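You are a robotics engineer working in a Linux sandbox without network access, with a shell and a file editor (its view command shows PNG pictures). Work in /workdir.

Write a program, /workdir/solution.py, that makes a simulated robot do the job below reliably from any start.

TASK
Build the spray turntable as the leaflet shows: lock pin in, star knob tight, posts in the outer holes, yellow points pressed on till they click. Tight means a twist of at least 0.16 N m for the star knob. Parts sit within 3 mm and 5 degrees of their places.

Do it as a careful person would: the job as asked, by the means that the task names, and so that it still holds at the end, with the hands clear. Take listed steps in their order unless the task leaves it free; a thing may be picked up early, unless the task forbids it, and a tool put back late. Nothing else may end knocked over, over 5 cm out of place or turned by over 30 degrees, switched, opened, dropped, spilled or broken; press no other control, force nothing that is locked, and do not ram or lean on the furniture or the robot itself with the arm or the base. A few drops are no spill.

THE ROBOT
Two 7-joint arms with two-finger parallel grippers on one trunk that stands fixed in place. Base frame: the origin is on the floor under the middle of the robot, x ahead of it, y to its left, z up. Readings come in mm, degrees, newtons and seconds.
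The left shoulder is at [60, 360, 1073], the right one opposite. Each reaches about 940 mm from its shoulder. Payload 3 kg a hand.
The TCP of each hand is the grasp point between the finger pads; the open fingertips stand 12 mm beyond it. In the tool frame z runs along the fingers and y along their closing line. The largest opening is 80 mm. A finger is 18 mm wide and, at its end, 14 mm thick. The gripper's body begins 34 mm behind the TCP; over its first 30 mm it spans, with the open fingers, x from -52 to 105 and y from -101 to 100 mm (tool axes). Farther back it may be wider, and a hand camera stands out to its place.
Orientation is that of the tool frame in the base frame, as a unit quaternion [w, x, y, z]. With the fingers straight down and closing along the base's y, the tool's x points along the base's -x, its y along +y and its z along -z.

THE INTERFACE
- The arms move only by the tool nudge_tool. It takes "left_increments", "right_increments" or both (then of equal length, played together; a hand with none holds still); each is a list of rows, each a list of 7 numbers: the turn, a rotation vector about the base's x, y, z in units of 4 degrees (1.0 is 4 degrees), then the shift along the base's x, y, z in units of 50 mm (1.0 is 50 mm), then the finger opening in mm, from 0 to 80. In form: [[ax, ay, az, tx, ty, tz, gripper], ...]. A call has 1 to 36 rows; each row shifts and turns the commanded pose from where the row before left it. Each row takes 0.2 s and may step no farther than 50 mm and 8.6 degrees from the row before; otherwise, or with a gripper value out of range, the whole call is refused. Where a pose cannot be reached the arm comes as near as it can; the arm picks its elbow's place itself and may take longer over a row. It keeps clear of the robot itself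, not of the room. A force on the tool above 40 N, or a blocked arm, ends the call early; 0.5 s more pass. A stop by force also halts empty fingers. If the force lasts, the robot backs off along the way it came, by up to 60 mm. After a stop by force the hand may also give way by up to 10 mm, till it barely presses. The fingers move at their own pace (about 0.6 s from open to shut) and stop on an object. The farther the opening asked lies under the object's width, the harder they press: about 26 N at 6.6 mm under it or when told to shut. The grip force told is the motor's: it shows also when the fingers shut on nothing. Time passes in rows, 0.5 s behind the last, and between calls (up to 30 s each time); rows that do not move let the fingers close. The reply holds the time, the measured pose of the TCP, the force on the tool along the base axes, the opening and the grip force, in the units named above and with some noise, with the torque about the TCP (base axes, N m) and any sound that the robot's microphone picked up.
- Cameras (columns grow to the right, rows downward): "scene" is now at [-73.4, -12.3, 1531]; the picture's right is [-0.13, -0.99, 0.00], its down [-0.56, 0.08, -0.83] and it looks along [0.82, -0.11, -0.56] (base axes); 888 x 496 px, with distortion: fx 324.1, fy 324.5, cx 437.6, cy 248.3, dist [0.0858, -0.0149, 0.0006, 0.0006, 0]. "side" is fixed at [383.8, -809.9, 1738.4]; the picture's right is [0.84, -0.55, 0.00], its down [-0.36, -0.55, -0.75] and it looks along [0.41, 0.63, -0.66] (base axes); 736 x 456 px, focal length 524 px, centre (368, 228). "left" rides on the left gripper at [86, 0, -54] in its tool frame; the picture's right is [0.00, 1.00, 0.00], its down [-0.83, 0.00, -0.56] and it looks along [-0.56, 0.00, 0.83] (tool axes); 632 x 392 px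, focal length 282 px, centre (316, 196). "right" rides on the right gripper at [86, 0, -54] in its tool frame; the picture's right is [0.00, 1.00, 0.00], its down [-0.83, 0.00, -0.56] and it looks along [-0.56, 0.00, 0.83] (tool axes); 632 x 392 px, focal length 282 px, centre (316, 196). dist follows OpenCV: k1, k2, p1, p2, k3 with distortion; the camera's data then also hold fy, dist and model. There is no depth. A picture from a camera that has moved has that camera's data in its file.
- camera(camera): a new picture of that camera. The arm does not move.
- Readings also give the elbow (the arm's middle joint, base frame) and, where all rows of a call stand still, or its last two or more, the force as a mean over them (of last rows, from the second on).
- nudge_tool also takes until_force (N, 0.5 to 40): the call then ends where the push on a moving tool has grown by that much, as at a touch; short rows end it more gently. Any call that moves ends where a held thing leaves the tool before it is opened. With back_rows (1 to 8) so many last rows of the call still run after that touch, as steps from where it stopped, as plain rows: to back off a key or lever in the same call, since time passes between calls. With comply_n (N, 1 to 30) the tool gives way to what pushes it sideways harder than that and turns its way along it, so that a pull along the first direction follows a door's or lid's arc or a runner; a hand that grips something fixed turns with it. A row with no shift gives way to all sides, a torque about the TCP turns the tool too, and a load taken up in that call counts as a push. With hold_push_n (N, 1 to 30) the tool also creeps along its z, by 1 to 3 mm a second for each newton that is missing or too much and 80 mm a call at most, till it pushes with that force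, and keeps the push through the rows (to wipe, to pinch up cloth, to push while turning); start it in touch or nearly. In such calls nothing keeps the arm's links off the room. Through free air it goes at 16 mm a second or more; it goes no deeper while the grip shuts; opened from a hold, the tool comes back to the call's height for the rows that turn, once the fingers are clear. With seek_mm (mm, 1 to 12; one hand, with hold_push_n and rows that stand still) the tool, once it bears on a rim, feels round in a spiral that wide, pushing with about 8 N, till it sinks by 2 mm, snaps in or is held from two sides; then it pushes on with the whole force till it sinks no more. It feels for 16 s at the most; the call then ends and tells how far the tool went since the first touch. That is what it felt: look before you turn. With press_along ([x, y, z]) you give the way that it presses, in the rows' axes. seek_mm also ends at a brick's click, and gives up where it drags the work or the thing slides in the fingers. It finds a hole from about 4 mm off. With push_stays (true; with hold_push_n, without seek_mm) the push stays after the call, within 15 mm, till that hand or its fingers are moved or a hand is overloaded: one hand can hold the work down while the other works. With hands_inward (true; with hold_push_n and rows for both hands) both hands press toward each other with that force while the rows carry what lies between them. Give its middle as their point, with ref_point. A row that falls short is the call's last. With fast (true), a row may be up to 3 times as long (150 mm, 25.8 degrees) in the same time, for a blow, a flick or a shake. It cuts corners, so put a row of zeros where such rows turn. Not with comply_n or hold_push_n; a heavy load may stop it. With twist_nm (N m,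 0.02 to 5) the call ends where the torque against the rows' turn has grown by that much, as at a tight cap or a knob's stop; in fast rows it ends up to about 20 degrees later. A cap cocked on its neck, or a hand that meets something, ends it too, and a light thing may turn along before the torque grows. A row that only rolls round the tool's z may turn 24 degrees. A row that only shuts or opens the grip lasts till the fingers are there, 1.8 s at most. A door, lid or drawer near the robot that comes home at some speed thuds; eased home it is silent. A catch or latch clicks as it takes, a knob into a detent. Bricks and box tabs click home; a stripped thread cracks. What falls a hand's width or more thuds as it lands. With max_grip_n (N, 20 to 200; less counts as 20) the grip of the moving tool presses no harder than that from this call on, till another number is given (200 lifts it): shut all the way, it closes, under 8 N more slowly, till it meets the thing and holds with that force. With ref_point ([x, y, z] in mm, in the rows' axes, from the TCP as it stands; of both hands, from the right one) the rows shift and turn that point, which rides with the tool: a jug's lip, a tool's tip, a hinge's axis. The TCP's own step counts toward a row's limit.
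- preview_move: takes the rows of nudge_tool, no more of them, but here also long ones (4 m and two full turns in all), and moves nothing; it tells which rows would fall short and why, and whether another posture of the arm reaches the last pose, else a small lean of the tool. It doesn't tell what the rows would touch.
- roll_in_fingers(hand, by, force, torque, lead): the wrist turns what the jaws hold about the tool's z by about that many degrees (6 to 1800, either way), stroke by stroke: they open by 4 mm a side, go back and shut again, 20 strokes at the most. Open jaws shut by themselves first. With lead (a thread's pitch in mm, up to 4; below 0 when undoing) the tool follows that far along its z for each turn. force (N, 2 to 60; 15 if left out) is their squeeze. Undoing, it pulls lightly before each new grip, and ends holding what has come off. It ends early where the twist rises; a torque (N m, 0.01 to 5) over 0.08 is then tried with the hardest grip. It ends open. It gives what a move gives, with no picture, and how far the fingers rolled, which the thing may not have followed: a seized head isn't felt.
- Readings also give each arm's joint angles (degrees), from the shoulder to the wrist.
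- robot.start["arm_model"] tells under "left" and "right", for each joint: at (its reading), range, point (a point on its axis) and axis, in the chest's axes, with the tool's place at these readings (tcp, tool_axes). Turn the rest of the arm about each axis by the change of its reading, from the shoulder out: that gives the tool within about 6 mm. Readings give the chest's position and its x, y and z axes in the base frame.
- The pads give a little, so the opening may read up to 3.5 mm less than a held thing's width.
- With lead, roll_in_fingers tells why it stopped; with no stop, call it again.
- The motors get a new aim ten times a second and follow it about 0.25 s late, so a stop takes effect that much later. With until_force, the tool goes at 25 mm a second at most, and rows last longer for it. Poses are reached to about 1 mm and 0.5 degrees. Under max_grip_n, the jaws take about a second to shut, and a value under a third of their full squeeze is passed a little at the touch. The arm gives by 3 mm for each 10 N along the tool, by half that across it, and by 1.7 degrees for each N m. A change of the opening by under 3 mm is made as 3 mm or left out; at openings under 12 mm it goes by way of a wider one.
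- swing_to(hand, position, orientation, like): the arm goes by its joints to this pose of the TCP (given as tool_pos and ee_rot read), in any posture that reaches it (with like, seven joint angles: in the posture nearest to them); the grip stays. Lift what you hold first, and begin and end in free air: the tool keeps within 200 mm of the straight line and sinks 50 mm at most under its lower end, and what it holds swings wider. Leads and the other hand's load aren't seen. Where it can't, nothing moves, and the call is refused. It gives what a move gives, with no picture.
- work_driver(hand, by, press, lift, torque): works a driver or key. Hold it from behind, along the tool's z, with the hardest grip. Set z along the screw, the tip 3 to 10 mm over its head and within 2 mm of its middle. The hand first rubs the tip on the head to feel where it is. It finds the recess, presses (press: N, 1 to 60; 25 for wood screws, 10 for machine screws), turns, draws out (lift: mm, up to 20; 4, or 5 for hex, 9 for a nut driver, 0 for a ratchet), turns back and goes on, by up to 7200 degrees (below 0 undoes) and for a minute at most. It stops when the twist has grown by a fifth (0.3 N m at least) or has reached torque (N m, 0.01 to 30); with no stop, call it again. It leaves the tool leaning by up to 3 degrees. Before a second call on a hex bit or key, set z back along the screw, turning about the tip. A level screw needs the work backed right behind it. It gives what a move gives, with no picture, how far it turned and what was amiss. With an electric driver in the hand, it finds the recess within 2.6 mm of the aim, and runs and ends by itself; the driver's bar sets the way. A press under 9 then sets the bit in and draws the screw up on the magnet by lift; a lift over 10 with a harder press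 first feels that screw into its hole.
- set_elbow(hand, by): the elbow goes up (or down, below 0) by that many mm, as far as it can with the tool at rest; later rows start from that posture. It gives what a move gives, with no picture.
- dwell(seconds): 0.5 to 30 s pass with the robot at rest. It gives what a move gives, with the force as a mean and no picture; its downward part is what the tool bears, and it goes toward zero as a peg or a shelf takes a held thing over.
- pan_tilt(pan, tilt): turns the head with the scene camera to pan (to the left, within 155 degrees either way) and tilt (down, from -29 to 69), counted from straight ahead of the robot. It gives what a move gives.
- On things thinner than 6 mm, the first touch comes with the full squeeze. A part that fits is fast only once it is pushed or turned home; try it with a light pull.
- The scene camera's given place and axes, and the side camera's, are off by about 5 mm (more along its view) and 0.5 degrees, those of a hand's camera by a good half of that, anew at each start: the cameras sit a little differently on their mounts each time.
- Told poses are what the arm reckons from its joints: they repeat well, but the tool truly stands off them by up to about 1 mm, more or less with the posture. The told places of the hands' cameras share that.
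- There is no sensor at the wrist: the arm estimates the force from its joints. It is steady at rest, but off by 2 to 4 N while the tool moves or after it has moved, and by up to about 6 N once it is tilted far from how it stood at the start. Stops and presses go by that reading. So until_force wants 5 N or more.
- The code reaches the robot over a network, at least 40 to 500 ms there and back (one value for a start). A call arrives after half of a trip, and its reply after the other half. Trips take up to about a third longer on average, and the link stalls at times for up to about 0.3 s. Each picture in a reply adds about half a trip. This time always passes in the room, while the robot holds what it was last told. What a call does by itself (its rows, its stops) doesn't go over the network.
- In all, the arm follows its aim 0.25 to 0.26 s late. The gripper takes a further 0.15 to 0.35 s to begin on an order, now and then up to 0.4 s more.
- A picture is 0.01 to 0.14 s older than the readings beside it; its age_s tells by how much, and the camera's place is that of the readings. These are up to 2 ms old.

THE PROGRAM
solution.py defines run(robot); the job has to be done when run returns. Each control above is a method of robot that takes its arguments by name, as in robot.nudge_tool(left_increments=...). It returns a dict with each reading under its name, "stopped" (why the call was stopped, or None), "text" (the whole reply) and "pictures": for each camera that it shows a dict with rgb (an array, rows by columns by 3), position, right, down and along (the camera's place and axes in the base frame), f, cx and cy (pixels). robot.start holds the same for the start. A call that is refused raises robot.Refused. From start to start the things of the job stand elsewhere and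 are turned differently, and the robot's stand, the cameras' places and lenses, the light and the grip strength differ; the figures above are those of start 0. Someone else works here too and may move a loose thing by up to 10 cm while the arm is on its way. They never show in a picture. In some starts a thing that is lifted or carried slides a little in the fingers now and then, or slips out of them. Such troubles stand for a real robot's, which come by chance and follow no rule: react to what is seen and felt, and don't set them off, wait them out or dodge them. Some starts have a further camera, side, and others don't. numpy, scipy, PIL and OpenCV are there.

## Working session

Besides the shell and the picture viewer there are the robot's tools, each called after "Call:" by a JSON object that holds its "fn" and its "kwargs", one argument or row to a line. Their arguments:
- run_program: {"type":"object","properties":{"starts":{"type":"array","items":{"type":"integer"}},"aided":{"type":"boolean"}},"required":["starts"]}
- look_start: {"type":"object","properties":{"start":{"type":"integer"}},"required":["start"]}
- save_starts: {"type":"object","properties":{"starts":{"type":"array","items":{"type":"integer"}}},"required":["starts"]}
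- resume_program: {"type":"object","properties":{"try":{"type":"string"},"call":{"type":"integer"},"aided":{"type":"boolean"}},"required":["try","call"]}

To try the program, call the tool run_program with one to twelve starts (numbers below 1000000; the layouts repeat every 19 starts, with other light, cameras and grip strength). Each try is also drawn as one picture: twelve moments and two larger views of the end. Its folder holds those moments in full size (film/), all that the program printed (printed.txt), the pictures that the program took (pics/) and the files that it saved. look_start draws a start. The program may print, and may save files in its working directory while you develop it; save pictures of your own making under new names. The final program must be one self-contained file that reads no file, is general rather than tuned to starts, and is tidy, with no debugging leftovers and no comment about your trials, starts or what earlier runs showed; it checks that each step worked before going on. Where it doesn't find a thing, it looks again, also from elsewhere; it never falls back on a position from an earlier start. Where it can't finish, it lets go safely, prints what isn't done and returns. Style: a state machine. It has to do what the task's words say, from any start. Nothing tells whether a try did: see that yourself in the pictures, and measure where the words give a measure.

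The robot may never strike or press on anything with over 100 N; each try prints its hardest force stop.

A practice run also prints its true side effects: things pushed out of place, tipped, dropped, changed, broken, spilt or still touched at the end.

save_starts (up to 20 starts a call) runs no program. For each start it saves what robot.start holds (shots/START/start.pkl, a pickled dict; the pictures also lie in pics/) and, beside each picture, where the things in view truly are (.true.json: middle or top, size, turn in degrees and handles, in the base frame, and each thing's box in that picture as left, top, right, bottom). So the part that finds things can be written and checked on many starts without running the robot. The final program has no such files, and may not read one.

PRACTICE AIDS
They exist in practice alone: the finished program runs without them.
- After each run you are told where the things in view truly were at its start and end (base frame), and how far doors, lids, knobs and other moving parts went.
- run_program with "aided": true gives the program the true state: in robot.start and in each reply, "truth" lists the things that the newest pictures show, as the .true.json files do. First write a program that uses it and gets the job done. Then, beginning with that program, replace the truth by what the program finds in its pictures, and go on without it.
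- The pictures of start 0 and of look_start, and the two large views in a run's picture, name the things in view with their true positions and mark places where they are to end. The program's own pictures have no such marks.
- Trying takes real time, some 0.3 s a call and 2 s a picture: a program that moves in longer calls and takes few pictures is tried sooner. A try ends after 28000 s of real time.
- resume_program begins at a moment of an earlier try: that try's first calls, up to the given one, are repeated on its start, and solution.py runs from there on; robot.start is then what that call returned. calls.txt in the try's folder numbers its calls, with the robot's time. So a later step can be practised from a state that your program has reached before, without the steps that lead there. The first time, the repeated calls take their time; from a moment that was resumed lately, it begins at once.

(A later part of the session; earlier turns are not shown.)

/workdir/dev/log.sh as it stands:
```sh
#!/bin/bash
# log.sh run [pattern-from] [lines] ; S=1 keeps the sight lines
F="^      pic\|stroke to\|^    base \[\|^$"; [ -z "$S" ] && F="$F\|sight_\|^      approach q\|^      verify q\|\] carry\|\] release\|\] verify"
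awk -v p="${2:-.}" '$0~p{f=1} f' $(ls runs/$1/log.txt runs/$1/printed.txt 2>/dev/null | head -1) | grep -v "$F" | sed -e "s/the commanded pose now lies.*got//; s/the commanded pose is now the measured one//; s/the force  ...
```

Call:
{"fn": "run_program", "kwargs": {
  "starts": [38,39,40,41,43,44,46,49,51,52,54,55]
}}

```text
start 38: the program ran to its end; ended at 1044 s after 585 calls; force stops 0; side effects: none; picture: runs/018_start38/film.png
truly, at the start (base frame, mm): nylon roller middle [675.0, 300.0, 990.0], turned -89.0 degrees; nylon roller middle [675.0, 242.0, 990.0], turned -89.0 degrees; nylon roller middle [675.0, 184.0, 990.0], turned -89.0 degrees; nylon roller middle [675.0, 126.0, 990.0], turned -89.0 degrees; bronze bushing middle [745.0, 300.0, 996.0], turned -90.0 degrees; platter middle [880.0, 230.0, 994.0], turned -90.0 degrees; long arm middle [805.0, -480.0, 985.0], turned 0.0 degrees; short arm middle [770.0, -420.0, 985.0], turned 0.0 degrees; thick washer middle [745.0, 242.0, 985.0], turned -90.0 degrees; lock pin middle [745.0, 115.0, 1000.0], turned -90.0 degrees; riser post middle [670.0, -360.0, 999.0], turned -90.0 degrees; riser post middle [726.0, -360.0, 999.0], turned -90.0 degrees; riser post middle [782.0, -360.0, 999.0], turned -90.0 degrees; riser post middle [838.0, -360.0, 999.0], turned -90.0 degrees; star knob middle [745.0, 177.0, 989.0], turned -90.0 degrees; cone point middle [670.0, -297.0, 993.0], turned -90.0 degrees
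truly, at the end (base frame, mm): nylon roller middle [693.0, -85.0, 1008.0], turned -90.0 degrees; nylon roller middle [755.0, -147.0, 1008.0], turned 0.0 degrees; nylon roller middle [817.0, -85.0, 1008.0], turned 90.0 degrees; bronze bushing middle [755.0, -85.0, 1012.0], turned -118.0 degrees; platter middle [756.0, -86.0, 1040.0], turned -101.0 degrees; long arm middle [805.0, -480.0, 985.0], turned 0.0 degrees; short arm middle [770.0, -420.0, 985.0], turned 0.0 degrees; thick washer middle [745.0, 242.0, 985.0], turned -90.0 degrees; lock pin middle [824.0, 178.0, 985.0], turned 168.0 degrees; riser post middle [670.0, -360.0, 999.0], turned -90.0 degrees; riser post middle [726.0, -360.0, 999.0], turned -90.0 degrees; riser post middle [782.0, -360.0, 999.0], turned -90.0 degrees; riser post middle [838.0, -360.0, 999.0], turned -90.0 degrees; star knob middle [745.0, 177.0, 989.0], turned -90.0 degrees; cone point middle [670.0, -297.0, 993.0], turned -90.0 degrees; cone point middle [726.0, -297.0, 993.0], turned -90.0 degrees
the lock pin stopped 16.5 mm short of its seat
the lock pin stopped 30.2 mm short of its seat
the lock pin stopped 30.1 mm short of its seat
the lock pin stopped 30.3 mm short of its seat
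the lock pin stopped 16.7 mm short of its seat
insert: the lock pin does not go home
align: the lock pin has slid too far in the fingers
no grasp suits the lock pin as it lies
no grasp suits the lock pin as it lies
no grasp suits the lock pin as it lies
no grasp suits the lock pin as it lies
no grasp suits the lock pin as it lies
no grasp suits the lock pin as it lies
no grasp suits the lock pin as it lies
no grasp suits the lock pin as it lies
no grasp suits the lock pin as it lies
no grasp suits the lock pin as it lies
no grasp suits the lock pin as it lies
no grasp suits the lock pin as it lies
giving up: lock pin in did not work in 14 tries
not done: lock pin in; long arm in the hub; short arm in the hub; wash

start 39: the program ran to its end; ended at 2369 s after 1276 calls; force stops 2, the hardest at 104 N; side effects: none; picture: runs/018_start39/film.png
truly, at the start (base frame, mm): nylon roller middle [525.0, 350.0, 990.0], turned -89.0 degrees; nylon roller middle [525.0, 292.0, 990.0], turned -89.0 degrees; nylon roller middle [525.0, 234.0, 990.0], turned -89.0 degrees; nylon roller middle [525.0, 176.0, 990.0], turned -89.0 degrees; bronze bushing middle [595.0, 350.0, 996.0], turned -90.0 degrees; platter middle [730.0, 280.0, 994.0], turned -90.0 degrees; long arm middle [655.0, -430.0, 985.0], turned 0.0 degrees; short arm middle [620.0, -370.0, 985.0], turned 0.0 degrees; thick washer middle [595.0, 292.0, 985.0], turned -90.0 degrees; lock pin middle [595.0, 165.0, 1000.0], turned -90.0 degrees; riser post middle [520.0, -310.0, 999.0], turned -90.0 degrees; riser post middle [576.0, -310.0, 999.0], turned -90.0 degrees; riser post middle [632.0, -310.0, 999.0], turned -90.0 degrees; riser post middle [688.0, -310.0, 999.0], turned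 -90.0 degrees; star knob middle [595.0, 227.0, 989.0], turned -90.0 degrees; cone point middle [520.0, -247.0, 993.0], turned -90.0 degrees
truly, at the end (base frame, mm): nylon roller middle [671.0, -33.0, 1008.0], turned 90.0 degrees; nylon roller middle [609.0, -96.0, 1008.0], turned 0.0 degrees; nylon roller middle [547.0, -33.0, 1008.0], turned 90.0 degrees; nylon roller middle [609.0, 29.0, 1008.0], turned 0.0 degrees; bronze bushing middle [609.0, -34.0, 1012.0], turned -124.0 degrees; platter middle [609.0, -33.0, 1040.0], turned -90.0 degrees; long arm middle [609.0, -34.0, 1049.0], turned 90.0 degrees; short arm middle [609.0, -34.0, 1048.0], turned -1.0 degrees; thick washer middle [609.0, -34.0, 1059.0], turned -120.0 degrees; lock pin middle [557.0, -85.0, 1023.0], turned -96.0 degrees; riser post middle [609.0, 99.0, 1066.0], turned -12.0 degrees; riser post middle [624.0, -376.0, 986.0], turned -142.0 degrees; riser post middle [516.0, -33.0, 1065.0], turned -61.0 degrees; riser post middle [704.0, -35.0, 1065.0], turned -39.0 degrees; star knob middle [609.0, -33.0, 1075.0], turned -97.0 degrees; cone point middle [704.0, -35.0, 1097.0], turned -74.0 degrees
the lock pin stopped 30.4 mm short of its seat
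the lock pin stopped 30.2 mm short of its seat
the lock pin stopped 16.4 mm short of its seat
the knob holds against 0.30 N m
verify: the post is not seen to be home
the post stopped 13.3 mm short of its seat
the post stopped 13.1 mm short of its seat
the post stopped 13.1 mm short of its seat
the post stopped 13.1 mm short of its seat
the post stopped 13.2 mm short of its seat
insert: the post does not go home
the point stopped 6.1 mm short of its seat
align: the post is not seen in its hole
verify: the point is not seen to be home
the point stopped 13.1 mm short of its seat
align: the post is not seen in its hole
carry: stopped in row 12 (right hand): the force on the tool passed it
carry: stopped in row 2 (right hand): the force on the tool passed its
align: the post has slid too far in the fingers
giving up: post 3 in its outer hole did not work in 14 tries
not done: post 3 in its outer hole; point 3 clicked on; point 4 clicke

start 40: the program ran to its end; ended at 864 s after 470 calls; force stops 0; side effects: none; picture: runs/018_start40/film.png
truly, at the start (base frame, mm): nylon roller middle [513.0, -230.0, 990.0], turned -134.0 degrees; nylon roller middle [472.0, -271.0, 990.0], turned -134.0 degrees; nylon roller middle [431.0, -312.0, 990.0], turned -134.0 degrees; nylon roller middle [390.0, -353.0, 990.0], turned -134.0 degrees; bronze bushing middle [562.0, -279.0, 996.0], turned -135.0 degrees; platter middle [608.0, -424.0, 994.0], turned -135.0 degrees; long arm middle [53.0, -873.0, 985.0], turned -45.0 degrees; short arm middle [71.0, -806.0, 985.0], turned -45.0 degrees; thick washer middle [521.0, -320.0, 985.0], turned -135.0 degrees; lock pin middle [431.0, -410.0, 1000.0], turned -135.0 degrees; riser post middle [42.0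, -693.0, 999.0], turned -135.0 degrees; riser post middle [82.0, -733.0, 999.0], turned -135.0 degrees; riser post middle [122.0, -772.0, 999.0], turned -135.0 degrees; riser post middle [161.0, -812.0, 999.0], turned -135.0 degrees; star knob middle [475.0, -366.0, 989.0], turned -135.0 degrees; cone point middle [87.0, -648.0, 993.0], turned -135.0 degrees
truly, at the end (base frame, mm): nylon roller middle [253.0, -602.0, 1008.0], turned 135.0 degrees; nylon roller middle [340.0, -515.0, 1008.0], turned -45.0 degrees; nylon roller middle [341.0, -602.0, 1008.0], turned 45.0 degrees; nylon roller middle [252.0, -515.0, 1008.0], turned 45.0 degrees; bronze bushing middle [297.0, -558.0, 1012.0], turned 156.0 degrees; platter middle [298.0, -558.0, 1040.0], turned -135.0 degrees; long arm middle [53.0, -873.0, 985.0], turned -45.0 degrees; short arm middle [71.0, -806.0, 985.0], turned -45.0 degrees; thick washer middle [521.0, -320.0, 985.0], turned -135.0 degrees; lock pin middle [431.0, -410.0, 1000.0], turned -136.0 degrees; riser post middle [42.0, -693.0, 999.0], turned -135.0 degrees; riser post middle [82.0, -733.0, 999.0], turned -135.0 degrees; riser post middle [122.0, -772.0, 999.0], turned -135.0 degrees; riser post middle [161.0, -812.0, 999.0], turned -135.0 degrees; star knob middle [475.0, -366.0, 989.0], turned -135.0 degrees; cone point middle [87.0, -648.0, 993.0], turned -135.0 degrees
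align: the roller has slid too far in the fingers
no grasp suits the lock pin as it lies
no grasp suits the lock pin as it lies
no grasp suits the lock pin as it lies
no grasp suits the lock pin as it lies
no grasp suits the lock pin as it lies
no grasp suits the lock pin as it lies
no grasp suits the lock pin as it lies
no grasp suits the lock pin as it lies
no grasp suits the lock pin as it lies
no grasp suits the lock pin as it lies
no grasp suits the lock pin as it lies
no grasp suits the lock pin as it lies
no grasp suits the lock pin as it lies
no grasp suits the lock pin as it lies
giving up: lock pin in did not work in 14 tries
not done: lock pin in; long arm in the hub; short arm in the hub; wash

start 41: the program ran to its end; ended at 1237 s after 694 calls; force stops 0; side effects: none; picture: runs/018_start41/film.png
truly, at the start (base frame, mm): nylon roller middle [525.0, 400.0, 990.0], turned -89.0 degrees; nylon roller middle [525.0, 342.0, 990.0], turned -89.0 degrees; nylon roller middle [525.0, 284.0, 990.0], turned -89.0 degrees; nylon roller middle [525.0, 226.0, 990.0], turned -89.0 degrees; bronze bushing middle [595.0, 400.0, 996.0], turned -90.0 degrees; platter middle [730.0, 330.0, 994.0], turned -90.0 degrees; long arm middle [655.0, -380.0, 985.0], turned 0.0 degrees; short arm middle [620.0, -320.0, 985.0], turned 0.0 degrees; thick washer middle [595.0, 342.0, 985.0], turned -90.0 degrees; lock pin middle [595.0, 215.0, 1000.0], turned -90.0 degrees; riser post middle [520.0, -260.0, 999.0], turned -90.0 degrees; riser post middle [576.0, -260.0, 999.0], turned -90.0 degrees; riser post middle [632.0, -260.0, 999.0], turned -90.0 degrees; riser post middle [688.0, -260.0, 999.0], turned -90.0 degrees; star knob middle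 [595.0, 277.0, 989.0], turned -90.0 degrees; cone point middle [520.0, -197.0, 993.0], turned -90.0 degrees
truly, at the end (base frame, mm): nylon roller middle [605.0, 77.0, 1008.0], turned 180.0 degrees; nylon roller middle [667.0, 14.0, 1008.0], turned 90.0 degrees; nylon roller middle [605.0, -48.0, 1008.0], turned 179.0 degrees; nylon roller middle [544.0, 15.0, 1008.0], turned -90.0 degrees; bronze bushing middle [606.0, 15.0, 1012.0], turned -117.0 degrees; platter middle [605.0, 15.0, 1040.0], turned -90.0 degrees; long arm middle [605.0, 14.0, 1049.0], turned 90.0 degrees; short arm middle [605.0, 15.0, 1049.0], turned 0.0 degrees; thick washer middle [605.0, 15.0, 1059.0], turned -121.0 degrees; lock pin middle [553.0, -37.0, 1023.0], turned -91.0 degrees; riser post middle [511.0, 15.0, 1066.0], turned -40.0 degrees; riser post middle [605.0, -118.0, 1066.0], turned -150.0 degrees; riser post middle [605.0, 146.0, 1066.0], turned -34.0 degrees; riser post middle [699.0, 14.0, 1066.0], turned -89.0 degrees; star knob middle [605.0, 15.0, 1075.0], turned -62.0 degrees; cone point middle [699.0, 14.0, 1097.0], turned -47.0 degrees
carry: the part has left the fingers
carry: the part has left the fingers
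the knob holds against 0.34 N m
the turntable is built

start 43: the program ran to its end; ended at 2122 s after 1245 calls; force stops 0; side effects: none; picture: runs/018_start43/film.png
truly, at the start (base frame, mm): nylon roller middle [675.0, 300.0, 990.0], turned -89.0 degrees; nylon roller middle [675.0, 242.0, 990.0], turned -89.0 degrees; nylon roller middle [675.0, 184.0, 990.0], turned -89.0 degrees; nylon roller middle [675.0, 126.0, 990.0], turned -89.0 degrees; bronze bushing middle [745.0, 300.0, 996.0], turned -90.0 degrees; platter middle [880.0, 230.0, 994.0], turned -90.0 degrees; long arm middle [805.0, -480.0, 985.0], turned 0.0 degrees; short arm middle [770.0, -420.0, 985.0], turned 0.0 degrees; thick washer middle [745.0, 242.0, 985.0], turned -90.0 degrees; lock pin middle [745.0, 115.0, 1000.0], turned -90.0 degrees; riser post middle [670.0, -360.0, 999.0], turned -90.0 degrees; riser post middle [726.0, -360.0, 999.0], turned -90.0 degrees; riser post middle [782.0, -360.0, 999.0], turned -90.0 degrees; riser post middle [838.0, -360.0, 999.0], turned -90.0 degrees; star knob middle [745.0, 177.0, 989.0], turned -90.0 degrees; cone point middle [670.0, -297.0, 993.0], turned -90.0 degrees
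truly, at the end (base frame, mm): nylon roller middle [751.0, -9.0, 1008.0], turned 4.0 degrees; nylon roller middle [693.0, -75.0, 1008.0], turned -86.0 degrees; nylon roller middle [760.0, -132.0, 1008.0], turned 5.0 degrees; nylon roller middle [817.0, -65.0, 1008.0], turned 94.0 degrees; bronze bushing middle [755.0, -70.0, 1012.0], turned -115.0 degrees; platter middle [756.0, -70.0, 1040.0], turned -87.0 degrees; long arm middle [755.0, -70.0, 1049.0], turned 93.0 degrees; short arm middle [755.0, -70.0, 1049.0], turned 3.0 degrees; thick washer middle [755.0, -70.0, 1060.0], turned -101.0 degrees; lock pin middle [707.0, -125.0, 1023.0], turned 106.0 degrees; riser post middle [670.0, -359.0, 999.0], turned -90.0 degrees; riser post middle [726.0, -359.0, 999.0], turned -90.0 degrees; riser post middle [782.0, -359.0, 999.0], turned -90.0 degrees; riser post middle [838.0, -359.0, 999.0], turned -90.0 degrees; star knob middle [755.0, -70.0, 1075.0], turned 11.0 degrees; cone point middle [670.0, -296.0, 993.0], turned -90.0 degrees
the lock pin stopped 16.4 mm short of its seat
the lock pin stopped 16.5 mm short of its seat
the lock pin stopped 16.4 mm short of its seat
the lock pin stopped 16.6 mm short of its seat
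the lock pin stopped 16.5 mm short of its seat
insert: the lock pin does not go home
the lock pin stopped 25.4 mm short of its seat
the lock pin stopped 16.4 mm short of its seat
the lock pin stopped 29.1 mm short of its seat
the short arm stopped 14.8 mm short of its seat
tighten: the knob does not get tight
survey: the left arm did not reach its pose
approach: the star knob is not where it was
approach: the star knob is not where it was
carry: the part has left the fingers
grasp: the fingers stopped at 0.0 mm, not at 22
carry: the part has left the fingers
no grasp suits the star knob as it lies
no grasp suits the star knob as it lies
no grasp suits the star knob as it lies
no grasp suits the star knob as it lies
no grasp suits the star knob as it lies
giving up: star knob tight did not work in 14 tries
not done: star knob tight; post 1 in its outer hole; post 2 in its out

start 44: the program ran to its end; ended at 1372 s after 748 calls; force stops 0; side effects: none; picture: runs/018_start44/film.png
truly, at the start (base frame, mm): nylon roller middle [625.0, 300.0, 990.0], turned -89.0 degrees; nylon roller middle [625.0, 242.0, 990.0], turned -89.0 degrees; nylon roller middle [625.0, 184.0, 990.0], turned -89.0 degrees; nylon roller middle [625.0, 126.0, 990.0], turned -89.0 degrees; bronze bushing middle [695.0, 300.0, 996.0], turned -90.0 degrees; platter middle [830.0, 230.0, 994.0], turned -90.0 degrees; long arm middle [755.0, -480.0, 985.0], turned 0.0 degrees; short arm middle [720.0, -420.0, 985.0], turned 0.0 degrees; thick washer middle [695.0, 242.0, 985.0], turned -90.0 degrees; lock pin middle [695.0, 115.0, 1000.0], turned -90.0 degrees; riser post middle [620.0, -360.0, 999.0], turned -90.0 degrees; riser post middle [676.0, -360.0,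 999.0], turned -90.0 degrees; riser post middle [732.0, -360.0, 999.0], turned -90.0 degrees; riser post middle [788.0, -360.0, 999.0], turned -90.0 degrees; star knob middle [695.0, 177.0, 989.0], turned -90.0 degrees; cone point middle [620.0, -297.0, 993.0], turned -90.0 degrees
truly, at the end (base frame, mm): nylon roller middle [705.0, -23.0, 1008.0], turned 0.0 degrees; nylon roller middle [643.0, -86.0, 1008.0], turned -90.0 degrees; nylon roller middle [705.0, -148.0, 1008.0], turned 0.0 degrees; nylon roller middle [767.0, -85.0, 1008.0], turned -90.0 degrees; bronze bushing middle [705.0, -85.0, 1012.0], turned -111.0 degrees; platter middle [706.0, -85.0, 1040.0], turned -90.0 degrees; long arm middle [705.0, -85.0, 1049.0], turned 91.0 degrees; short arm middle [705.0, -85.0, 1048.0], turned -179.0 degrees; thick washer middle [705.0, -85.0, 1059.0], turned -106.0 degrees; lock pin middle [654.0, -137.0, 1023.0], turned -122.0 degrees; riser post middle [799.0, -84.0, 1066.0], turned -145.0 degrees; riser post middle [611.0, -87.0, 1065.0], turned -59.0 degrees; riser post middle [707.0, -217.0, 1066.0], turned -74.0 degrees; riser post middle [703.0, 46.0, 1066.0], turned -59.0 degrees; star knob middle [705.0, -85.0, 1075.0], turned -74.0 degrees; cone point middle [703.0, 46.0, 1097.0], turned -59.0 degrees
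the knob holds against 0.31 N m
the turntable is built

start 46: the program ran to its end; ended at 320 s after 247 calls; force stops 0; side effects: none; picture: runs/018_start46/film.png
truly, at the start (base frame, mm): nylon roller middle [675.0, 300.0, 990.0], turned -89.0 degrees; nylon roller middle [675.0, 242.0, 990.0], turned -89.0 degrees; nylon roller middle [675.0, 184.0, 990.0], turned -89.0 degrees; nylon roller middle [675.0, 126.0, 990.0], turned -89.0 degrees; bronze bushing middle [745.0, 300.0, 996.0], turned -90.0 degrees; platter middle [880.0, 230.0, 994.0], turned -90.0 degrees; long arm middle [805.0, -480.0, 985.0], turned 0.0 degrees; short arm middle [770.0, -420.0, 985.0], turned 0.0 degrees; thick washer middle [745.0, 242.0, 985.0], turned -90.0 degrees; lock pin middle [745.0, 115.0, 1000.0], turned -90.0 degrees; riser post middle [670.0, -360.0, 999.0], turned -90.0 degrees; riser post middle [726.0, -360.0, 999.0], turned -90.0 degrees; riser post middle [782.0, -360.0, 999.0], turned -90.0 degrees; riser post middle [838.0, -360.0, 999.0], turned -90.0 degrees; star knob middle [745.0, 177.0, 989.0], turned -90.0 degrees; cone point middle [670.0, -297.0, 993.0], turned -90.0 degrees
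truly, at the end (base frame, mm): nylon roller middle [675.0, 300.0, 990.0], turned -89.0 degrees; nylon roller middle [675.0, 242.0, 990.0], turned -89.0 degrees; nylon roller middle [675.0, 184.0, 990.0], turned -89.0 degrees; nylon roller middle [868.0, -86.0, 989.0], turned -101.0 degrees; bronze bushing middle [745.0, 300.0, 996.0], turned -90.0 degrees; platter middle [880.0, 230.0, 994.0], turned -90.0 degrees; long arm middle [805.0, -480.0, 985.0], turned 0.0 degrees; short arm middle [770.0, -420.0, 985.0], turned 0.0 degrees; thick washer middle [745.0, 242.0, 985.0], turned -90.0 degrees; lock pin middle [745.0, 115.0, 1000.0], turned -90.0 degrees; riser post middle [670.0, -360.0, 999.0], turned -90.0 degrees; riser post middle [726.0, -360.0, 999.0], turned -90.0 degrees; riser post middle [782.0, -360.0, 999.0], turned -90.0 degrees; riser post middle [838.0, -360.0, 999.0], turned -90.0 degrees; star knob middle [745.0, 177.0, 989.0], turned -90.0 degrees; cone point middle [670.0, -297.0, 993.0], turned -90.0 degrees
align: the roller has slid too far in the fingers
approach: the roller is not where it was
approach: the roller is not where it was
approach: the roller is not where it was
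approach: the roller is not where it was
approach: the roller is not where it was
approach: the roller is not where it was
approach: the roller is not where it was
approach: the roller is not where it was
approach: the roller is not where it was
approach: the roller is not where it was
not done: roller 1 in its fork; roller 2 in its fork; roller 3 in its

start 49: the program ran to its end; ended at 1334 s after 784 calls; force stops 0; side effects: none; picture: runs/018_start49/film.png
truly, at the start (base frame, mm): nylon roller middle [675.0, 350.0, 990.0], turned -89.0 degrees; nylon roller middle [675.0, 292.0, 990.0], turned -89.0 degrees; nylon roller middle [675.0, 234.0, 990.0], turned -89.0 degrees; nylon roller middle [675.0, 176.0, 990.0], turned -89.0 degrees; bronze bushing middle [745.0, 350.0, 996.0], turned -90.0 degrees; platter middle [880.0, 280.0, 994.0], turned -90.0 degrees; long arm middle [805.0, -430.0, 985.0], turned 0.0 degrees; short arm middle [770.0, -370.0, 985.0], turned 0.0 degrees; thick washer middle [745.0, 292.0, 985.0], turned -90.0 degrees; lock pin middle [745.0, 165.0, 1000.0], turned -90.0 degrees; riser post middle [670.0, -310.0, 999.0], turned -90.0 degrees; riser post middle [726.0, -310.0, 999.0], turned -90.0 degrees; riser post middle [782.0, -310.0, 999.0], turned -90.0 degrees; riser post middle [838.0, -310.0, 999.0], turned -90.0 degrees; star knob middle [745.0, 227.0, 989.0], turned -90.0 degrees; cone point middle [670.0, -247.0, 993.0], turned -90.0 degrees
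truly, at the end (base frame, mm): nylon roller middle [755.0, 26.0, 1008.0], turned 2.0 degrees; nylon roller middle [692.0, -35.0, 1008.0], turned 90.0 degrees; nylon roller middle [754.0, -98.0, 1008.0], turned 0.0 degrees; nylon roller middle [817.0, -36.0, 1008.0], turned 89.0 degrees; bronze bushing middle [755.0, -36.0, 1012.0], turned -120.0 degrees; platter middle [755.0, -36.0, 1040.0], turned -92.0 degrees; long arm middle [755.0, -36.0, 1049.0], turned 88.0 degrees; short arm middle [755.0, -36.0, 1048.0], turned 177.0 degrees; thick washer middle [755.0, -36.0, 1059.0], turned -121.0 degrees; lock pin middle [703.0, -87.0, 1023.0], turned -102.0 degrees; riser post middle [661.0, -32.0, 1065.0], turned -152.0 degrees; riser post middle [849.0, -41.0, 1065.0], turned -42.0 degrees; riser post middle [750.0, -168.0, 1066.0], turned -123.0 degrees; riser post middle [760.0, 96.0, 1066.0], turned -81.0 degrees; star knob middle [755.0, -36.0, 1075.0], turned -103.0 degrees; cone point middle [849.0, -41.0, 1097.0], turned -76.0 degrees
the knob holds against 0.30 N m
verify: the post is not seen to be home
the turntable is built

start 51: the program ran to its end; ended at 1357 s after 756 calls; force stops 0; side effects: none; picture: runs/018_start51/film.png
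truly, at the start (base frame, mm): nylon roller middle [675.0, 350.0, 990.0], turned -89.0 degrees; nylon roller middle [675.0, 292.0, 990.0], turned -89.0 degrees; nylon roller middle [675.0, 234.0, 990.0], turned -89.0 degrees; nylon roller middle [675.0, 176.0, 990.0], turned -89.0 degrees; bronze bushing middle [745.0, 350.0, 996.0], turned -90.0 degrees; platter middle [880.0, 280.0, 994.0], turned -90.0 degrees; long arm middle [805.0, -430.0, 985.0], turned 0.0 degrees; short arm middle [770.0, -370.0, 985.0], turned 0.0 degrees; thick washer middle [745.0, 292.0, 985.0], turned -90.0 degrees; lock pin middle [745.0, 165.0, 1000.0], turned -90.0 degrees; riser post middle [670.0, -310.0, 999.0], turned -90.0 degrees; riser post middle [726.0, -310.0, 999.0], turned -90.0 degrees; riser post middle [782.0, -310.0, 999.0], turned -90.0 degrees; riser post middle [838.0, -310.0, 999.0], turned -90.0 degrees; star knob middle [745.0, 227.0, 989.0], turned -90.0 degrees; cone point middle [670.0, -247.0, 993.0], turned -90.0 degrees
truly, at the end (base frame, mm): nylon roller middle [756.0, 25.0, 1008.0], turned 0.0 degrees; nylon roller middle [693.0, -36.0, 1008.0], turned -90.0 degrees; nylon roller middle [756.0, -99.0, 1008.0], turned 0.0 degrees; nylon roller middle [818.0, -37.0, 1008.0], turned -91.0 degrees; bronze bushing middle [756.0, -37.0, 1012.0], turned -113.0 degrees; platter middle [755.0, -36.0, 1040.0], turned -91.0 degrees; long arm middle [756.0, -37.0, 1049.0], turned 89.0 degrees; short arm middle [755.0, -36.0, 1048.0], turned 179.0 degrees; thick washer middle [756.0, -37.0, 1059.0], turned -122.0 degrees; lock pin middle [704.0, -87.0, 1023.0], turned -102.0 degrees; riser post middle [849.0, -38.0, 1066.0], turned 9.0 degrees; riser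 post middle [754.0, -169.0, 1066.0], turned -75.0 degrees; riser post middle [756.0, 95.0, 1066.0], turned -105.0 degrees; riser post middle [662.0, -35.0, 1065.0], turned -92.0 degrees; star knob middle [756.0, -36.0, 1075.0], turned -72.0 degrees; cone point middle [849.0, -38.0, 1097.0], turned -72.0 degrees
the knob holds against 0.29 N m
the turntable is built

start 52: the program ran to its end; ended at 817 s after 492 calls; force stops 0; side effects: none; picture: runs/018_start52/film.png
truly, at the start (base frame, mm): nylon roller middle [525.0, 250.0, 990.0], turned -89.0 degrees; nylon roller middle [525.0, 192.0, 990.0], turned -89.0 degrees; nylon roller middle [525.0, 134.0, 990.0], turned -89.0 degrees; nylon roller middle [525.0, 76.0, 990.0], turned -89.0 degrees; bronze bushing middle [595.0, 250.0, 996.0], turned -90.0 degrees; platter middle [730.0, 180.0, 994.0], turned -90.0 degrees; long arm middle [655.0, -530.0, 985.0], turned 0.0 degrees; short arm middle [620.0, -470.0, 985.0], turned 0.0 degrees; thick washer middle [595.0, 192.0, 985.0], turned -90.0 degrees; lock pin middle [595.0, 65.0, 1000.0], turned -90.0 degrees; riser post middle [520.0, -410.0, 999.0], turned -90.0 degrees; riser post middle [576.0, -410.0, 999.0], turned -90.0 degrees; riser post middle [632.0, -410.0, 999.0], turned -90.0 degrees; riser post middle [688.0, -410.0, 999.0], turned -90.0 degrees; star knob middle [595.0, 127.0, 989.0], turned -90.0 degrees; cone point middle [520.0, -347.0, 993.0], turned -90.0 degrees
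truly, at the end (base frame, mm): nylon roller middle [543.0, -135.0, 1008.0], turned -90.0 degrees; nylon roller middle [605.0, -198.0, 1008.0], turned -180.0 degrees; nylon roller middle [605.0, -73.0, 1008.0], turned 0.0 degrees; nylon roller middle [667.0, -135.0, 1008.0], turned -90.0 degrees; bronze bushing middle [604.0, -135.0, 1012.0], turned -126.0 degrees; platter middle [604.0, -135.0, 1040.0], turned -90.0 degrees; long arm middle [655.0, -530.0, 985.0], turned 0.0 degrees; short arm middle [620.0, -470.0, 985.0], turned 0.0 degrees; thick washer middle [595.0, 192.0, 985.0], turned -90.0 degrees; lock pin middle [578.0, -41.0, 994.0], turned -143.0 degrees; riser post middle [520.0, -410.0, 999.0], turned -90.0 degrees; riser post middle [576.0, -410.0, 999.0], turned -90.0 degrees; riser post middle [632.0, -410.0, 999.0], turned -90.0 degrees; riser post middle [688.0, -410.0, 999.0], turned -90.0 degrees; star knob middle [595.0, 127.0, 989.0], turned -90.0 degrees; cone point middle [520.0, -347.0, 993.0], turned -90.0 degrees
approach: the platter is not where it was
carry: the part has left the fingers
approach: the lock pin is not where it was
approach: the lock pin is not where it was
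approach: the lock pin is not where it was
approach: the lock pin is not where it was
approach: the lock pin is not where it was
approach: the lock pin is not where it was
approach: the lock pin is not where it was
approach: the lock pin is not where it was
approach: the lock pin is not where it was
not done: lock pin in; long arm in the hub; short arm in the hub; wash

start 54: the program ran to its end; ended at 1331 s after 758 calls; force stops 0; side effects: none; picture: runs/018_start54/film.png
truly, at the start (base frame, mm): nylon roller middle [575.0, 400.0, 990.0], turned -89.0 degrees; nylon roller middle [575.0, 342.0, 990.0], turned -89.0 degrees; nylon roller middle [575.0, 284.0, 990.0], turned -89.0 degrees; nylon roller middle [575.0, 226.0, 990.0], turned -89.0 degrees; bronze bushing middle [645.0, 400.0, 996.0], turned -90.0 degrees; platter middle [780.0, 330.0, 994.0], turned -90.0 degrees; long arm middle [705.0, -380.0, 985.0], turned 0.0 degrees; short arm middle [670.0, -320.0, 985.0], turned 0.0 degrees; thick washer middle [645.0, 342.0, 985.0], turned -90.0 degrees; lock pin middle [645.0, 215.0, 1000.0], turned -90.0 degrees; riser post middle [570.0, -260.0, 999.0], turned -90.0 degrees; riser post middle [626.0, -260.0, 999.0], turned -90.0 degrees; riser post middle [682.0, -260.0, 999.0], turned -90.0 degrees; riser post middle [738.0, -260.0, 999.0], turned -90.0 degrees; star knob middle [645.0, 277.0, 989.0], turned -90.0 degrees; cone point middle [570.0, -197.0, 993.0], turned -90.0 degrees
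truly, at the end (base frame, mm): nylon roller middle [717.0, 15.0, 1008.0], turned -90.0 degrees; nylon roller middle [655.0, 78.0, 1008.0], turned 0.0 degrees; nylon roller middle [655.0, -46.0, 1008.0], turned 0.0 degrees; nylon roller middle [593.0, 16.0, 1008.0], turned 90.0 degrees; bronze bushing middle [654.0, 15.0, 1012.0], turned -126.0 degrees; platter middle [654.0, 16.0, 1040.0], turned -88.0 degrees; long arm middle [654.0, 15.0, 1049.0], turned 92.0 degrees; short arm middle [654.0, 16.0, 1048.0], turned -178.0 degrees; thick washer middle [655.0, 15.0, 1059.0], turned -117.0 degrees; lock pin middle [603.0, -37.0, 1023.0], turned -102.0 degrees; riser post middle [749.0, 19.0, 1065.0], turned -77.0 degrees; riser post middle [651.0, 147.0, 1066.0], turned -59.0 degrees; riser post middle [561.0, 13.0, 1065.0], turned -64.0 degrees; riser post middle [658.0, -117.0, 1065.0], turned -87.0 degrees; star knob middle [654.0, 15.0, 1075.0], turned -106.0 degrees; cone point middle [749.0, 19.0, 1097.0], turned -81.0 degrees
approach: the long arm is not where it was
approach: the short arm is not where it was
approach: the short arm is not where it was
the knob holds against 0.31 N m
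carry: the part has left the fingers
the turntable is built

start 55: the program ran to its end; ended at 1157 s after 659 calls; force stops 0; side effects: none; picture: runs/018_start55/film.png
truly, at the start (base frame, mm): nylon roller middle [575.0, 300.0, 990.0], turned -89.0 degrees; nylon roller middle [575.0, 242.0, 990.0], turned -89.0 degrees; nylon roller middle [575.0, 184.0, 990.0], turned -89.0 degrees; nylon roller middle [575.0, 126.0, 990.0], turned -89.0 degrees; bronze bushing middle [645.0, 300.0, 996.0], turned -90.0 degrees; platter middle [780.0, 230.0, 994.0], turned -90.0 degrees; long arm middle [705.0, -480.0, 985.0], turned 0.0 degrees; short arm middle [670.0, -420.0, 985.0], turned 0.0 degrees; thick washer middle [645.0, 242.0, 985.0], turned -90.0 degrees; lock pin middle [645.0, 115.0, 1000.0], turned -90.0 degrees; riser post middle [570.0, -360.0, 999.0], turned -90.0 degrees; riser post middle [626.0, -360.0, 999.0], turned -90.0 degrees; riser post middle [682.0, -360.0, 999.0], turned -90.0 degrees; riser post middle [738.0, -360.0, 999.0], turned -90.0 degrees; star knob middle [645.0, 177.0, 989.0], turned -90.0 degrees; cone point middle [570.0, -297.0, 993.0], turned -90.0 degrees
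truly, at the end (base frame, mm): nylon roller middle [655.0, -24.0, 1008.0], turned 180.0 degrees; nylon roller middle [593.0, -85.0, 1008.0], turned -90.0 degrees; nylon roller middle [656.0, -148.0, 1008.0], turned -1.0 degrees; bronze bushing middle [655.0, -86.0, 1012.0], turned -108.0 degrees; platter middle [654.0, -86.0, 1040.0], turned -91.0 degrees; long arm middle [655.0, -86.0, 1049.0], turned 89.0 degrees; short arm middle [655.0, -86.0, 1048.0], turned -1.0 degrees; thick washer middle [655.0, -86.0, 1059.0], turned -98.0 degrees; lock pin middle [603.0, -137.0, 1023.0], turned -79.0 degrees; riser post middle [653.0, -218.0, 1066.0], turned -76.0 degrees; riser post middle [656.0, 46.0, 1066.0], turned -151.0 degrees; riser post middle [561.0, -84.0, 1065.0], turned -29.0 degrees; riser post middle [748.0, -89.0, 1066.0], turned 179.0 degrees; star knob middle [655.0, -85.0, 1075.0], turned -76.0 degrees; cone point middle [748.0, -89.0, 1097.0], turned -75.0 degrees; cone point middle [656.0, 46.0, 1097.0], turned -88.0 degrees
the knob holds against 0.36 N m
carry: the part has left the fingers
the turntable is built
```

```bash
cd /workdir; S=1 dev/log.sh 018_start38 "== platter" 44 | grep -v "^ base\|approach q\|\] carry\|\] release" | cut -c1-165
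```

```text
[190 t331 c0.4] choose == platter on the bushing: left cost 9.1 grip [-2.75 0. 29.76] yaw -0 lean 30 -> yaw -0 lean 30
 sight_host q0.49 d [-0.28 -0.27 -0.32] r [ 0. 0. -0.01]
[196 t340 c0.5] approach 
[200 t348 c0.0] grasp w 51.8 gf 27 q [ 4. 42. 7. 77. -16. 33. 19.]
 sight_held q0.65 d [-0.02 0.15 1.11] r [ 0.25 -0.19 -0.01]
 sight_held q0.64 d [-0.02 0.15 1.12] r [ 0.25 -0.19 -0.01]
[209 t363 c0.4] align inhand [-0.44 0.01 -1.02 -0.21 -0.19 0.14] seat [-0.28 -0.27 -0.32]
 #213 SEEK ['the left : [0.5, 0.5, -0.7]'] [751.9, -84.7, 1051.2] [1.4, -3.4, 1.1]
 sight_held q0.67 d [ 0.16 -0.07 0.16] r [-0.14 -0.62 0.04]
 sight_held q0.67 d [ 0.16 -0.07 0.15] r [-0.14 -0.61 0.03]
[214 t390 c0.5] insert inhand [-0.37 0. -1.2 -0.15 -0.82 0.06] seat [-0.28 -0.27 -0.32] at [-0.19 -0.07 0.82] q [ 28. 41. 9. 70. -28. 46. 45.]
 sight_host q0.43 d [ 0.46 -0.26 0.01] r [-0. -0. -1.79]
 verify q0.64 d [-0.61 0.04 0.26] r [ 0.07 -0.23 -2.7 ]
done: platter on the bushing
[218 t397 c0.1] verify 
[218 t397 c0.4] choose == lock pin in: right cost 8.0 grip [-1.03 0. 45.82] yaw 45 lean 20 -> yaw 45 lean 20
[225 t416 c0.3] approach 
[233 t428 c0.0] grasp w 17.0 gf 27 q [ 14. 53. 36. 58. -28. 56. -0.]
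 sight_held q0.66 d [-0.33 -0.04 -0.02] r [-0.08 0.03 0. ]
 sight_held q0.68 d [-0.38 -0.17 0.06] r [-0.03 -0.14 0. ]
 sight_host q0.43 d [-1.43 -1.48 -0.13] r [ 0. -0. -0.06]
[242 t441 c0.2] align inhand [ 0.19 0.24 -0.05 0.03 0.08 -0.01] seat [-1.48 -1.43 -0.13]
 #243 ["row 8 (right hand): TOUCH; "] [700.5, -138.3, 1076.3] [-1.3, 0.8, 1.0]
 #244 SEEK ['the right : [-3.9, 3.8, -13.8]', 'row 3 (right hand): SANK; '] [696.5, -134.5, 1062.1] [-2.2, 0.2, -0.6]
 sight_held q0.74 d [-0.44 -0.41 0.3 ] r [-0.53 0.49 -0. ]
the lock pin stopped 16.5 mm short of its seat
[246 t461 c0.1] insert inhand [ 0.1 0.28 -0.35 0.07 0.8 -0.03] seat [-1.48 -1.43 -0.13] at [-4.82 2.87 39.52] q [-27. 19. 49. 106. -8. 43. -22.]
 sight_held q0.63 d [-0.14 -0.19 0.02] r [-0.23 0.21 -0. ]
 sight_held q0.63 d [-0.15 -0.28 0.03] r [-0.3 0.25 -0. ]
 sight_host q0.45 d [-1.57 -1.24 -0.13] r [ 0. -0. -0.09]
 sight_held q0.74 d [-0.1 -0.05 -0. ] r [-0.09 0.1 0. ]
 sight_host q0.46 d [-1.27 -1.33 -0.14] r [ 0. -0. -0.09]
[254 t469 c0.3] align inhand [ 0.08 0.27 -0.37 0.07 1.25 -0.03] seat [-1.35 -1.25 -0.14]
 #255 ["row 8 (right hand): TOUCH; "] [702.7, -136.5, 1075.8] [-0.2, 1.1, 0.4]
 #256 SEEK ['the right : [0.7, 0.2, 0.0]'] [703.2, -136.8, 1075.5] [-0.1, 0.1, 7.4]
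 sight_held q0.70 d [0.15 0.28 0.24] r [ 0.24 -0.14 -0. ]
the lock pin stopped 30.2 mm short of its seat
[258 t490 c0.1] insert inhand [-0.1 0.31 -0.55 0. 0.98 -0. ] seat [-1.35 -1.25 -0.14] at [ 2.12 1.56 36.19] q [-26. 19. 48. 105. -7. 42. -22.]
 sight_held q0.63 d [-0.04 -0.03 0.03] r [0.03 0.02 0. ]
```

```bash
cd /workdir; S=1 dev/log.sh 018_start43 "== platter" 36 | grep -v "^ base\|approach q\|\] carry\|\] release" | cut -c1-165; for s in 39 41 44 49 51 54 55; do echo $s $(S=1 dev/log.sh 018_start$s "== platter" 30 | grep -m2 "== platter\|SEEK" | cut -c1-130| sed 's/.*bushing://; s/.*SEEK//') $(S=1 dev/log.sh 018_start$s "== platter" 30 | grep -m1 "verify q"); done
```

```text
[196 t299 c0.4] choose == platter on the bushing: left cost 9.0 grip [-1.03 0. 24.82] yaw 0 lean 20 -> yaw -0 lean 20
 sight_host q0.53 d [-0.26 0.09 -0.4 ] r [0. 0. 0.1]
[202 t307 c0.5] approach 
[208 t316 c0.0] grasp w 51.9 gf 23 q [ 6. 48. 6. 64. -10. 50. 14.]
 sight_held q0.63 d [0.37 0.04 1.22] r [-0.13 -0.33 -0.1 ]
 sight_held q0.63 d [0.37 0.04 1.23] r [-0.13 -0.33 -0.16]
[217 t329 c0.4] align inhand [-0.63 0.1 -1.06 0.16 -0.33 0.05] seat [-0.26 0.09 -0.4 ]
 #218 ["row 35 (left hand): TOUCH; "] [753.6, -85.2, 1053.3] [-0.9, 1.4, 0.4]
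 #219 ["row 9 (left hand): TOUCH; "] [753.7, -85.1, 1052.3] [-1.4, 0.5, -3.0]
 #220 SEEK ['the left : [2.1, 0.1, -0.1]'] [755.2, -85.2, 1046.2] [-15.9, 11.3, 6.0]
 sight_held q0.69 d [0.03 0.02 0.15] r [ 0.02 -0.43 -0.02]
 sight_held q0.69 d [0.03 0.02 0.15] r [ 0.02 -0.43 -0.04]
[221 t357 c0.5] insert inhand [-0.52 0.11 -1.24 0.13 -0.75 0.07] seat [-0.26 0.09 -0.4 ] at [ 1.52 -0.32 0.94] q [ 31. 49. 7. 54. -18. 62. 38.]
 sight_host q0.46 d [ 0.48 0.19 -0.01] r [-0. -0. -2.46]
 verify q0.63 d [ 0.56 -0.68 0.59] r [ 0.04 -0.15 0.01]
done: platter on the bushing
[225 t362 c0.1] verify 
[225 t362 c0.4] choose == lock pin in: right cost 7.9 grip [-1.03 0. 45.82] yaw 45 lean 20 -> yaw 45 lean 20
[232 t380 c0.3] approach 
[238 t389 c0.0] grasp w 17.1 gf 23 q [ 16. 52. 33. 59. -26. 55. -1.]
 sight_held q0.72 d [-0.42 -0.11 0.1 ] r [-0.05 0.19 0. ]
 sight_host q0.38 d [-0.58 -2.32 -0.11] r [ 0. -0. -0.2]
[247 t400 c0.1] align inhand [ 0.19 0.14 -0.18 -0.09 0.17 0.03] seat [-0.76 -2.14 -0.12]
 #248 ["row 8 (right hand): TOUCH; "] [702.0, -138.7, 1076.2] [-0.6, 4.0, -0.6]
 #249 SEEK ['the right : [-3.2, 5.3, -14.1]', 'row 3 (right hand): SANK; '] [698.5, -133.6, 1061.6] [0.8, 2.0, 0.9]
 sight_held q0.75 d [-0.51 -0.74 0.55] r [-0.69 0.56 -0.01]
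the lock pin stopped 16.4 mm short of its seat
[251 t416 c0.1] insert inhand [ 0.16 0.05 -0.77 -0. 1.06 0. ] seat [-0.76 -2.14 -0.12] at [-3.19 4.21 39.46] q [-22. 17. 44. 106. -5. 43. -23.]
 sight_held q0.58 d [-0.08 -0.27 0.06] r [-0.12 0.04 -0. ]
 sight_held q0.59 d [-0.14 -0.43 0.13] r [-0.15 -0.15 0. ]
 sight_host q0.16 d [-0.88 -1.4 -0.08] r [ 0. -0. 0.07]
39 left cost 1.0 grip [ 0. 0. 25.] yaw -90 lean 0 -> yaw -90 lean 0 ['the left : [1.0, 0.5, -0.3]'] [605.9, -35.0, 1046.5] [-10.3, 1.4, 4.6] verify q0.57 d [0.87 0.45 0.86] r [-0.41 -0.13 3.42]
41 left cost 1.1 grip [ 0. 0. 25.] yaw -90 lean 1 -> yaw -90 lean 0 left cost 1.1 grip [ 0. 0. 25.] yaw -90 lean 1 -> yaw -90 lean 0
44 left cost 6.0 grip [-2.74 0. 29.52] yaw -0 lean 20 -> yaw -0 lean 20 ['the left : [1.3, -0.4, -0.2]', 'row 3 (left hand): SANK; '] [703.4, -85.1, 1052.1] [-0.5, 1.5, 0.0] verify q0.63 d [ 0.58 -0.1 0.43] r [-0.03 -0.35 1.82]
49 left cost 6.9 grip [-2.74 0. 29.52] yaw 0 lean 20 -> yaw 0 lean 20 ['the left : [0.7, -0.3, 0.1]', 'row 3 (left hand): SANK; '] [753.2, -35.8, 1051.7] [-3.3, 2.3, -2.8] verify q0.62 d [ 1.04 -0.51 0.66] r [-0.08 -0.16 -0.7 ]
51 left cost 7.4 grip [-2.74 0. 32.52] yaw 0 lean 20 -> yaw 0 lean 20 ['the left : [-0.8, 1.1, -1.0]', 'row 3 (left hand): SANK; '] [749.8, -35.2, 1055.2] [2.6, -1.6, -1.5] verify q0.70 d [-1.14 0.92 1.08] r [-0.1 -0.33 -0.42]
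54 left cost 1.1 grip [ 0. 0. 25.] yaw -90 lean 1 -> yaw -90 lean 0 ['the left : [0.5, 0.3, -3.7]'] [655.4, 16.8, 1048.4] [-0.3, -4.9, 1.3] verify q0.53 d [0.37 1.74 0.36] r [-0.6 0.26 0.86]
55 left cost 2.4 grip [ 0. 0. 25.] yaw -90 lean 10 -> yaw -90 lean 10 ['the left : [-1.4, 0.7, -1.1]', 'row 3 (left hand): SANK; '] [653.6, -86.0, 1045.9] [2.7, -0.6, -2.4] verify q0.56 d [-1.49 0.43 0.85] r [-0.41 0.04 1.15]
```

```bash
cd /workdir; S=1 dev/log.sh 018_start39 "== post 1" 700 > /tmp/l39; grep -B11 -m1 "verify: the post" /tmp/l39 | cut -c1-150;  grep -B12 -A14 -m1 "^carry: " /tmp/l39 | grep -v "^ base" | cut -c1-175
```

```text
 sight_held q0.68 d [ 2.6 0.59 -0.36] r [ 0.05 -0.87 -0. ]
 sight_host q0.65 d [ 3.99 1.66 -0. ] r [-0. 0. -1.02]
[460 t994 c0.2] align inhand [-2.23 -0.03 0.36 0.18 -0.85 0. ] seat [ 3.99 1.66 -0. ]
 #461 ["row 9 (right hand): TOUCH; "] [699.2, -35.1, 1086.2] [-3.2, 2.1, -0.7]
 #462 SEEK ['the right : [3.7, -0.3, -13.9]', 'row 3 (right hand): SANK; '] [703.2, -35.3, 1072.5] [-1.7, 2.0, 0.9]
 sight_held q0.66 d [0.04 0.03 0.01] r [ 0.04 -0.04 0. ]
 sight_held q0.71 d [-0.24 0.16 -0.16] r [0.14 0.63 0. ]
[463 t1004 c0.1] insert inhand [-2.25 -0.02 0.35 0.15 -0.9 0. ] seat [ 3.99 1.66 -0. ] at [ 3.69 -0.44 -0.6 ] q [23. 33. 5. 71. -2. 76. 14.]
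[466 t1009 c0.0] release 
 sight_host q0.28 d [-0.59 2.23 -0. ] r [-0. -0. -0.48]
 verify q0.28 d [ 0.18 -0.18 2.98] r [1.8 1.11 0.03]
verify: the post is not seen to be home
 #838 ["row 5 (right hand): TOUCH; "] [601.8, -167.7, 1104.0] [-1.0, 0.9, 1.5]
 #839 ["row 7 (right hand): TOUCH; "] [601.5, -168.1, 1104.0] [-1.0, -0.2, 0.6]
 #840 SEEK ['the right : [-0.7, -1.1, -0.9]'] [601.4, -168.8, 1102.8] [-2.5, -2.2, 6.3]
 sight_held q0.75 d [0.33 0.03 0.51] r [ 0.01 -0.07 -0. ]
the point stopped 13.1 mm short of its seat
[842 t1694 c0.1] insert inhand [-2.13 0.01 -0.12 0.2 -3.44 0.01] seat [0. 0. 0.] at [-0.64 -1.04 13.35] q [ 10. 5. 9. 107. -0. 72. 5.]
 sight_held q0.72 d [-0.07 -0.04 0.1 ] r [ 0.01 -0.06 -0. ]
 sight_host q0.22 d [-0.4 -0.5 0. ] r [ 0. -0. -0.]
align: the post is not seen in its hole
[843 t1694 c0.0] recover 
[843 t1694 c0.1] put_away 
 #846 [] ['row 12 (right hand): the force on the tool passed its limit at 104 N (the readings are from after the stop); '] [586.1, -365.1, 1015.9] [2.6, 2.5, 3.8]
carry: row 12 (right hand): the force on the tool passed its limit at 104 N (the readings are from after the stop); 
[846 t1700 c0.0] recover 
[846 t1700 c0.0] put_away 
 #851 [] ['row 2 (right hand): the force on the tool passed its limit at 101 N (the readings are from after the stop); '] [583.2, -375.1, 1008.9] [-1.1, -1.7, 2.8]
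carry: row 2 (right hand): the force on the tool passed its limit at 101 N (the readings are from after the stop); 
[851 t1707 c0.0] recover 
[851 t1707 c0.1] put_away 
[854 t1712 c0.1] carry 
 sight_held q0.18 d [-0.32 0.45 -0.09] r [ 0.01 -0. 0. ]
 sight_held q0.25 d [-0.85 -0.48 7.05] r [-2.2 3.43 0.11]
 sight_held q0.43 d [-1.62 -1.15 7.88] r [-18.79 30.28 0.97]
 #857 ["row 9 (right hand): TOUCH; "] [582.8, -234.8, 996.9] [-1.8, -0.5, 0.2]
[857 t1716 c0.3] set_down 
[860 t1721 c0.0] release 
[872 t1735 c5.5] survey 
```

```bash
cd /workdir; S=1 dev/log.sh 018_start46 "== roller 1" 20 | grep -v "^ base" | cut -c1-150; echo; S=1 dev/log.sh 018_start52 "carry: the part" 14 | grep -v "^ base" | cut -c1-150;  echo; S=1 dev/log.sh 018_start40 "done: platter" 6 | cut -c1-150; grep -m1 "lock pin \[" runs/018_start40/log.txt;  grep "lock pin \[" runs/018_start38/log.txt | tail -1
```

```text
[62 t82 c0.4] choose == roller 1 in its fork: right cost 6.9 grip [2.95 0. 0.52] yaw -1 lean 10 -> yaw -1 lean 14
 approach q0.48 d [1.35 0.43 0. ] r [0. 0. 0.51]
[65 t105 c0.2] approach 
[73 t116 c0.0] grasp w 27.0 gf 31 q [ 48. 45. -14. 66. 4. 62. 38.]
[76 t121 c0.1] carry 
 sight_held q0.43 d [-0.23 -0.3 0.41] r [-0. 0.13 0.03]
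 sight_held q0.55 d [-1.91 0.11 0.85] r [ 0.05 -6.46 -1.34]
align: the roller has slid too far in the fingers
[77 t121 c0.0] recover 
[77 t121 c0.0] put_away 
[80 t124 c0.1] carry 
 sight_held q0.51 d [-0.06 0.05 0.05] r [ 0. 0.06 -0.01]
 sight_held q0.52 d [-0.11 0.06 0.07] r [ 0.01 -0.02 -0.09]
[83 t129 c0.2] set_down 
[86 t133 c0.0] release 
[98 t144 c0.7] survey 
 SEARCH missing []
[98 t144 c0.2] choose == roller 1 in its fork: right cost 7.5 grip [2.95 0. 0.52] yaw -2 lean 19 -> yaw -1 lean 14
 approach q0.13 d [3.68 3.74 0. ] r [-0. -0. 2.91]
approach: the roller is not where it was

carry: the part has left the fingers
[255 t441 c0.0] recover 
[267 t456 c4.4] survey 
 lock pin [-28.66 79.62 32.75] lean 40 
 SEARCH lock pin 0.29; lock pin 0.39; lock pin 0.00; lock pin 0.38; lock pin 0.50 missing []
[267 t456 c0.1] choose == lock pin in: right cost 7.1 grip [-1.03 0. 45.82] yaw 125 lean 22 -> yaw 45 lean 20
 approach q0.06 d [-0.95 1.99 -0. ] r [ 0. -0. 0.21]
approach: the lock pin is not where it was
[271 t468 c0.0] recover 
[283 t484 c0.6] survey 
 SEARCH missing []
[283 t484 c0.1] choose == lock pin in: right cost 7.1 grip [-1.03 0. 45.82] yaw 125 lean 22 -> yaw 45 lean 20
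 approach q0.06 d [-4.24 4.33 0. ] r [-0. -0. 0.17]
approach: the lock pin is not where it was

done: platter on the bushing
[216 t438 c0.1] verify 
[216 t438 c0.3] choose 
no grasp suits the lock pin as it lies
[216 t438 c0.1] drag 
[228 t459 c6.6] survey 
    lock pin [ -8.6  199.88  24.  ] lean 0 
    lock pin [ 72.65 251.58   8.9 ] lean 90 
```

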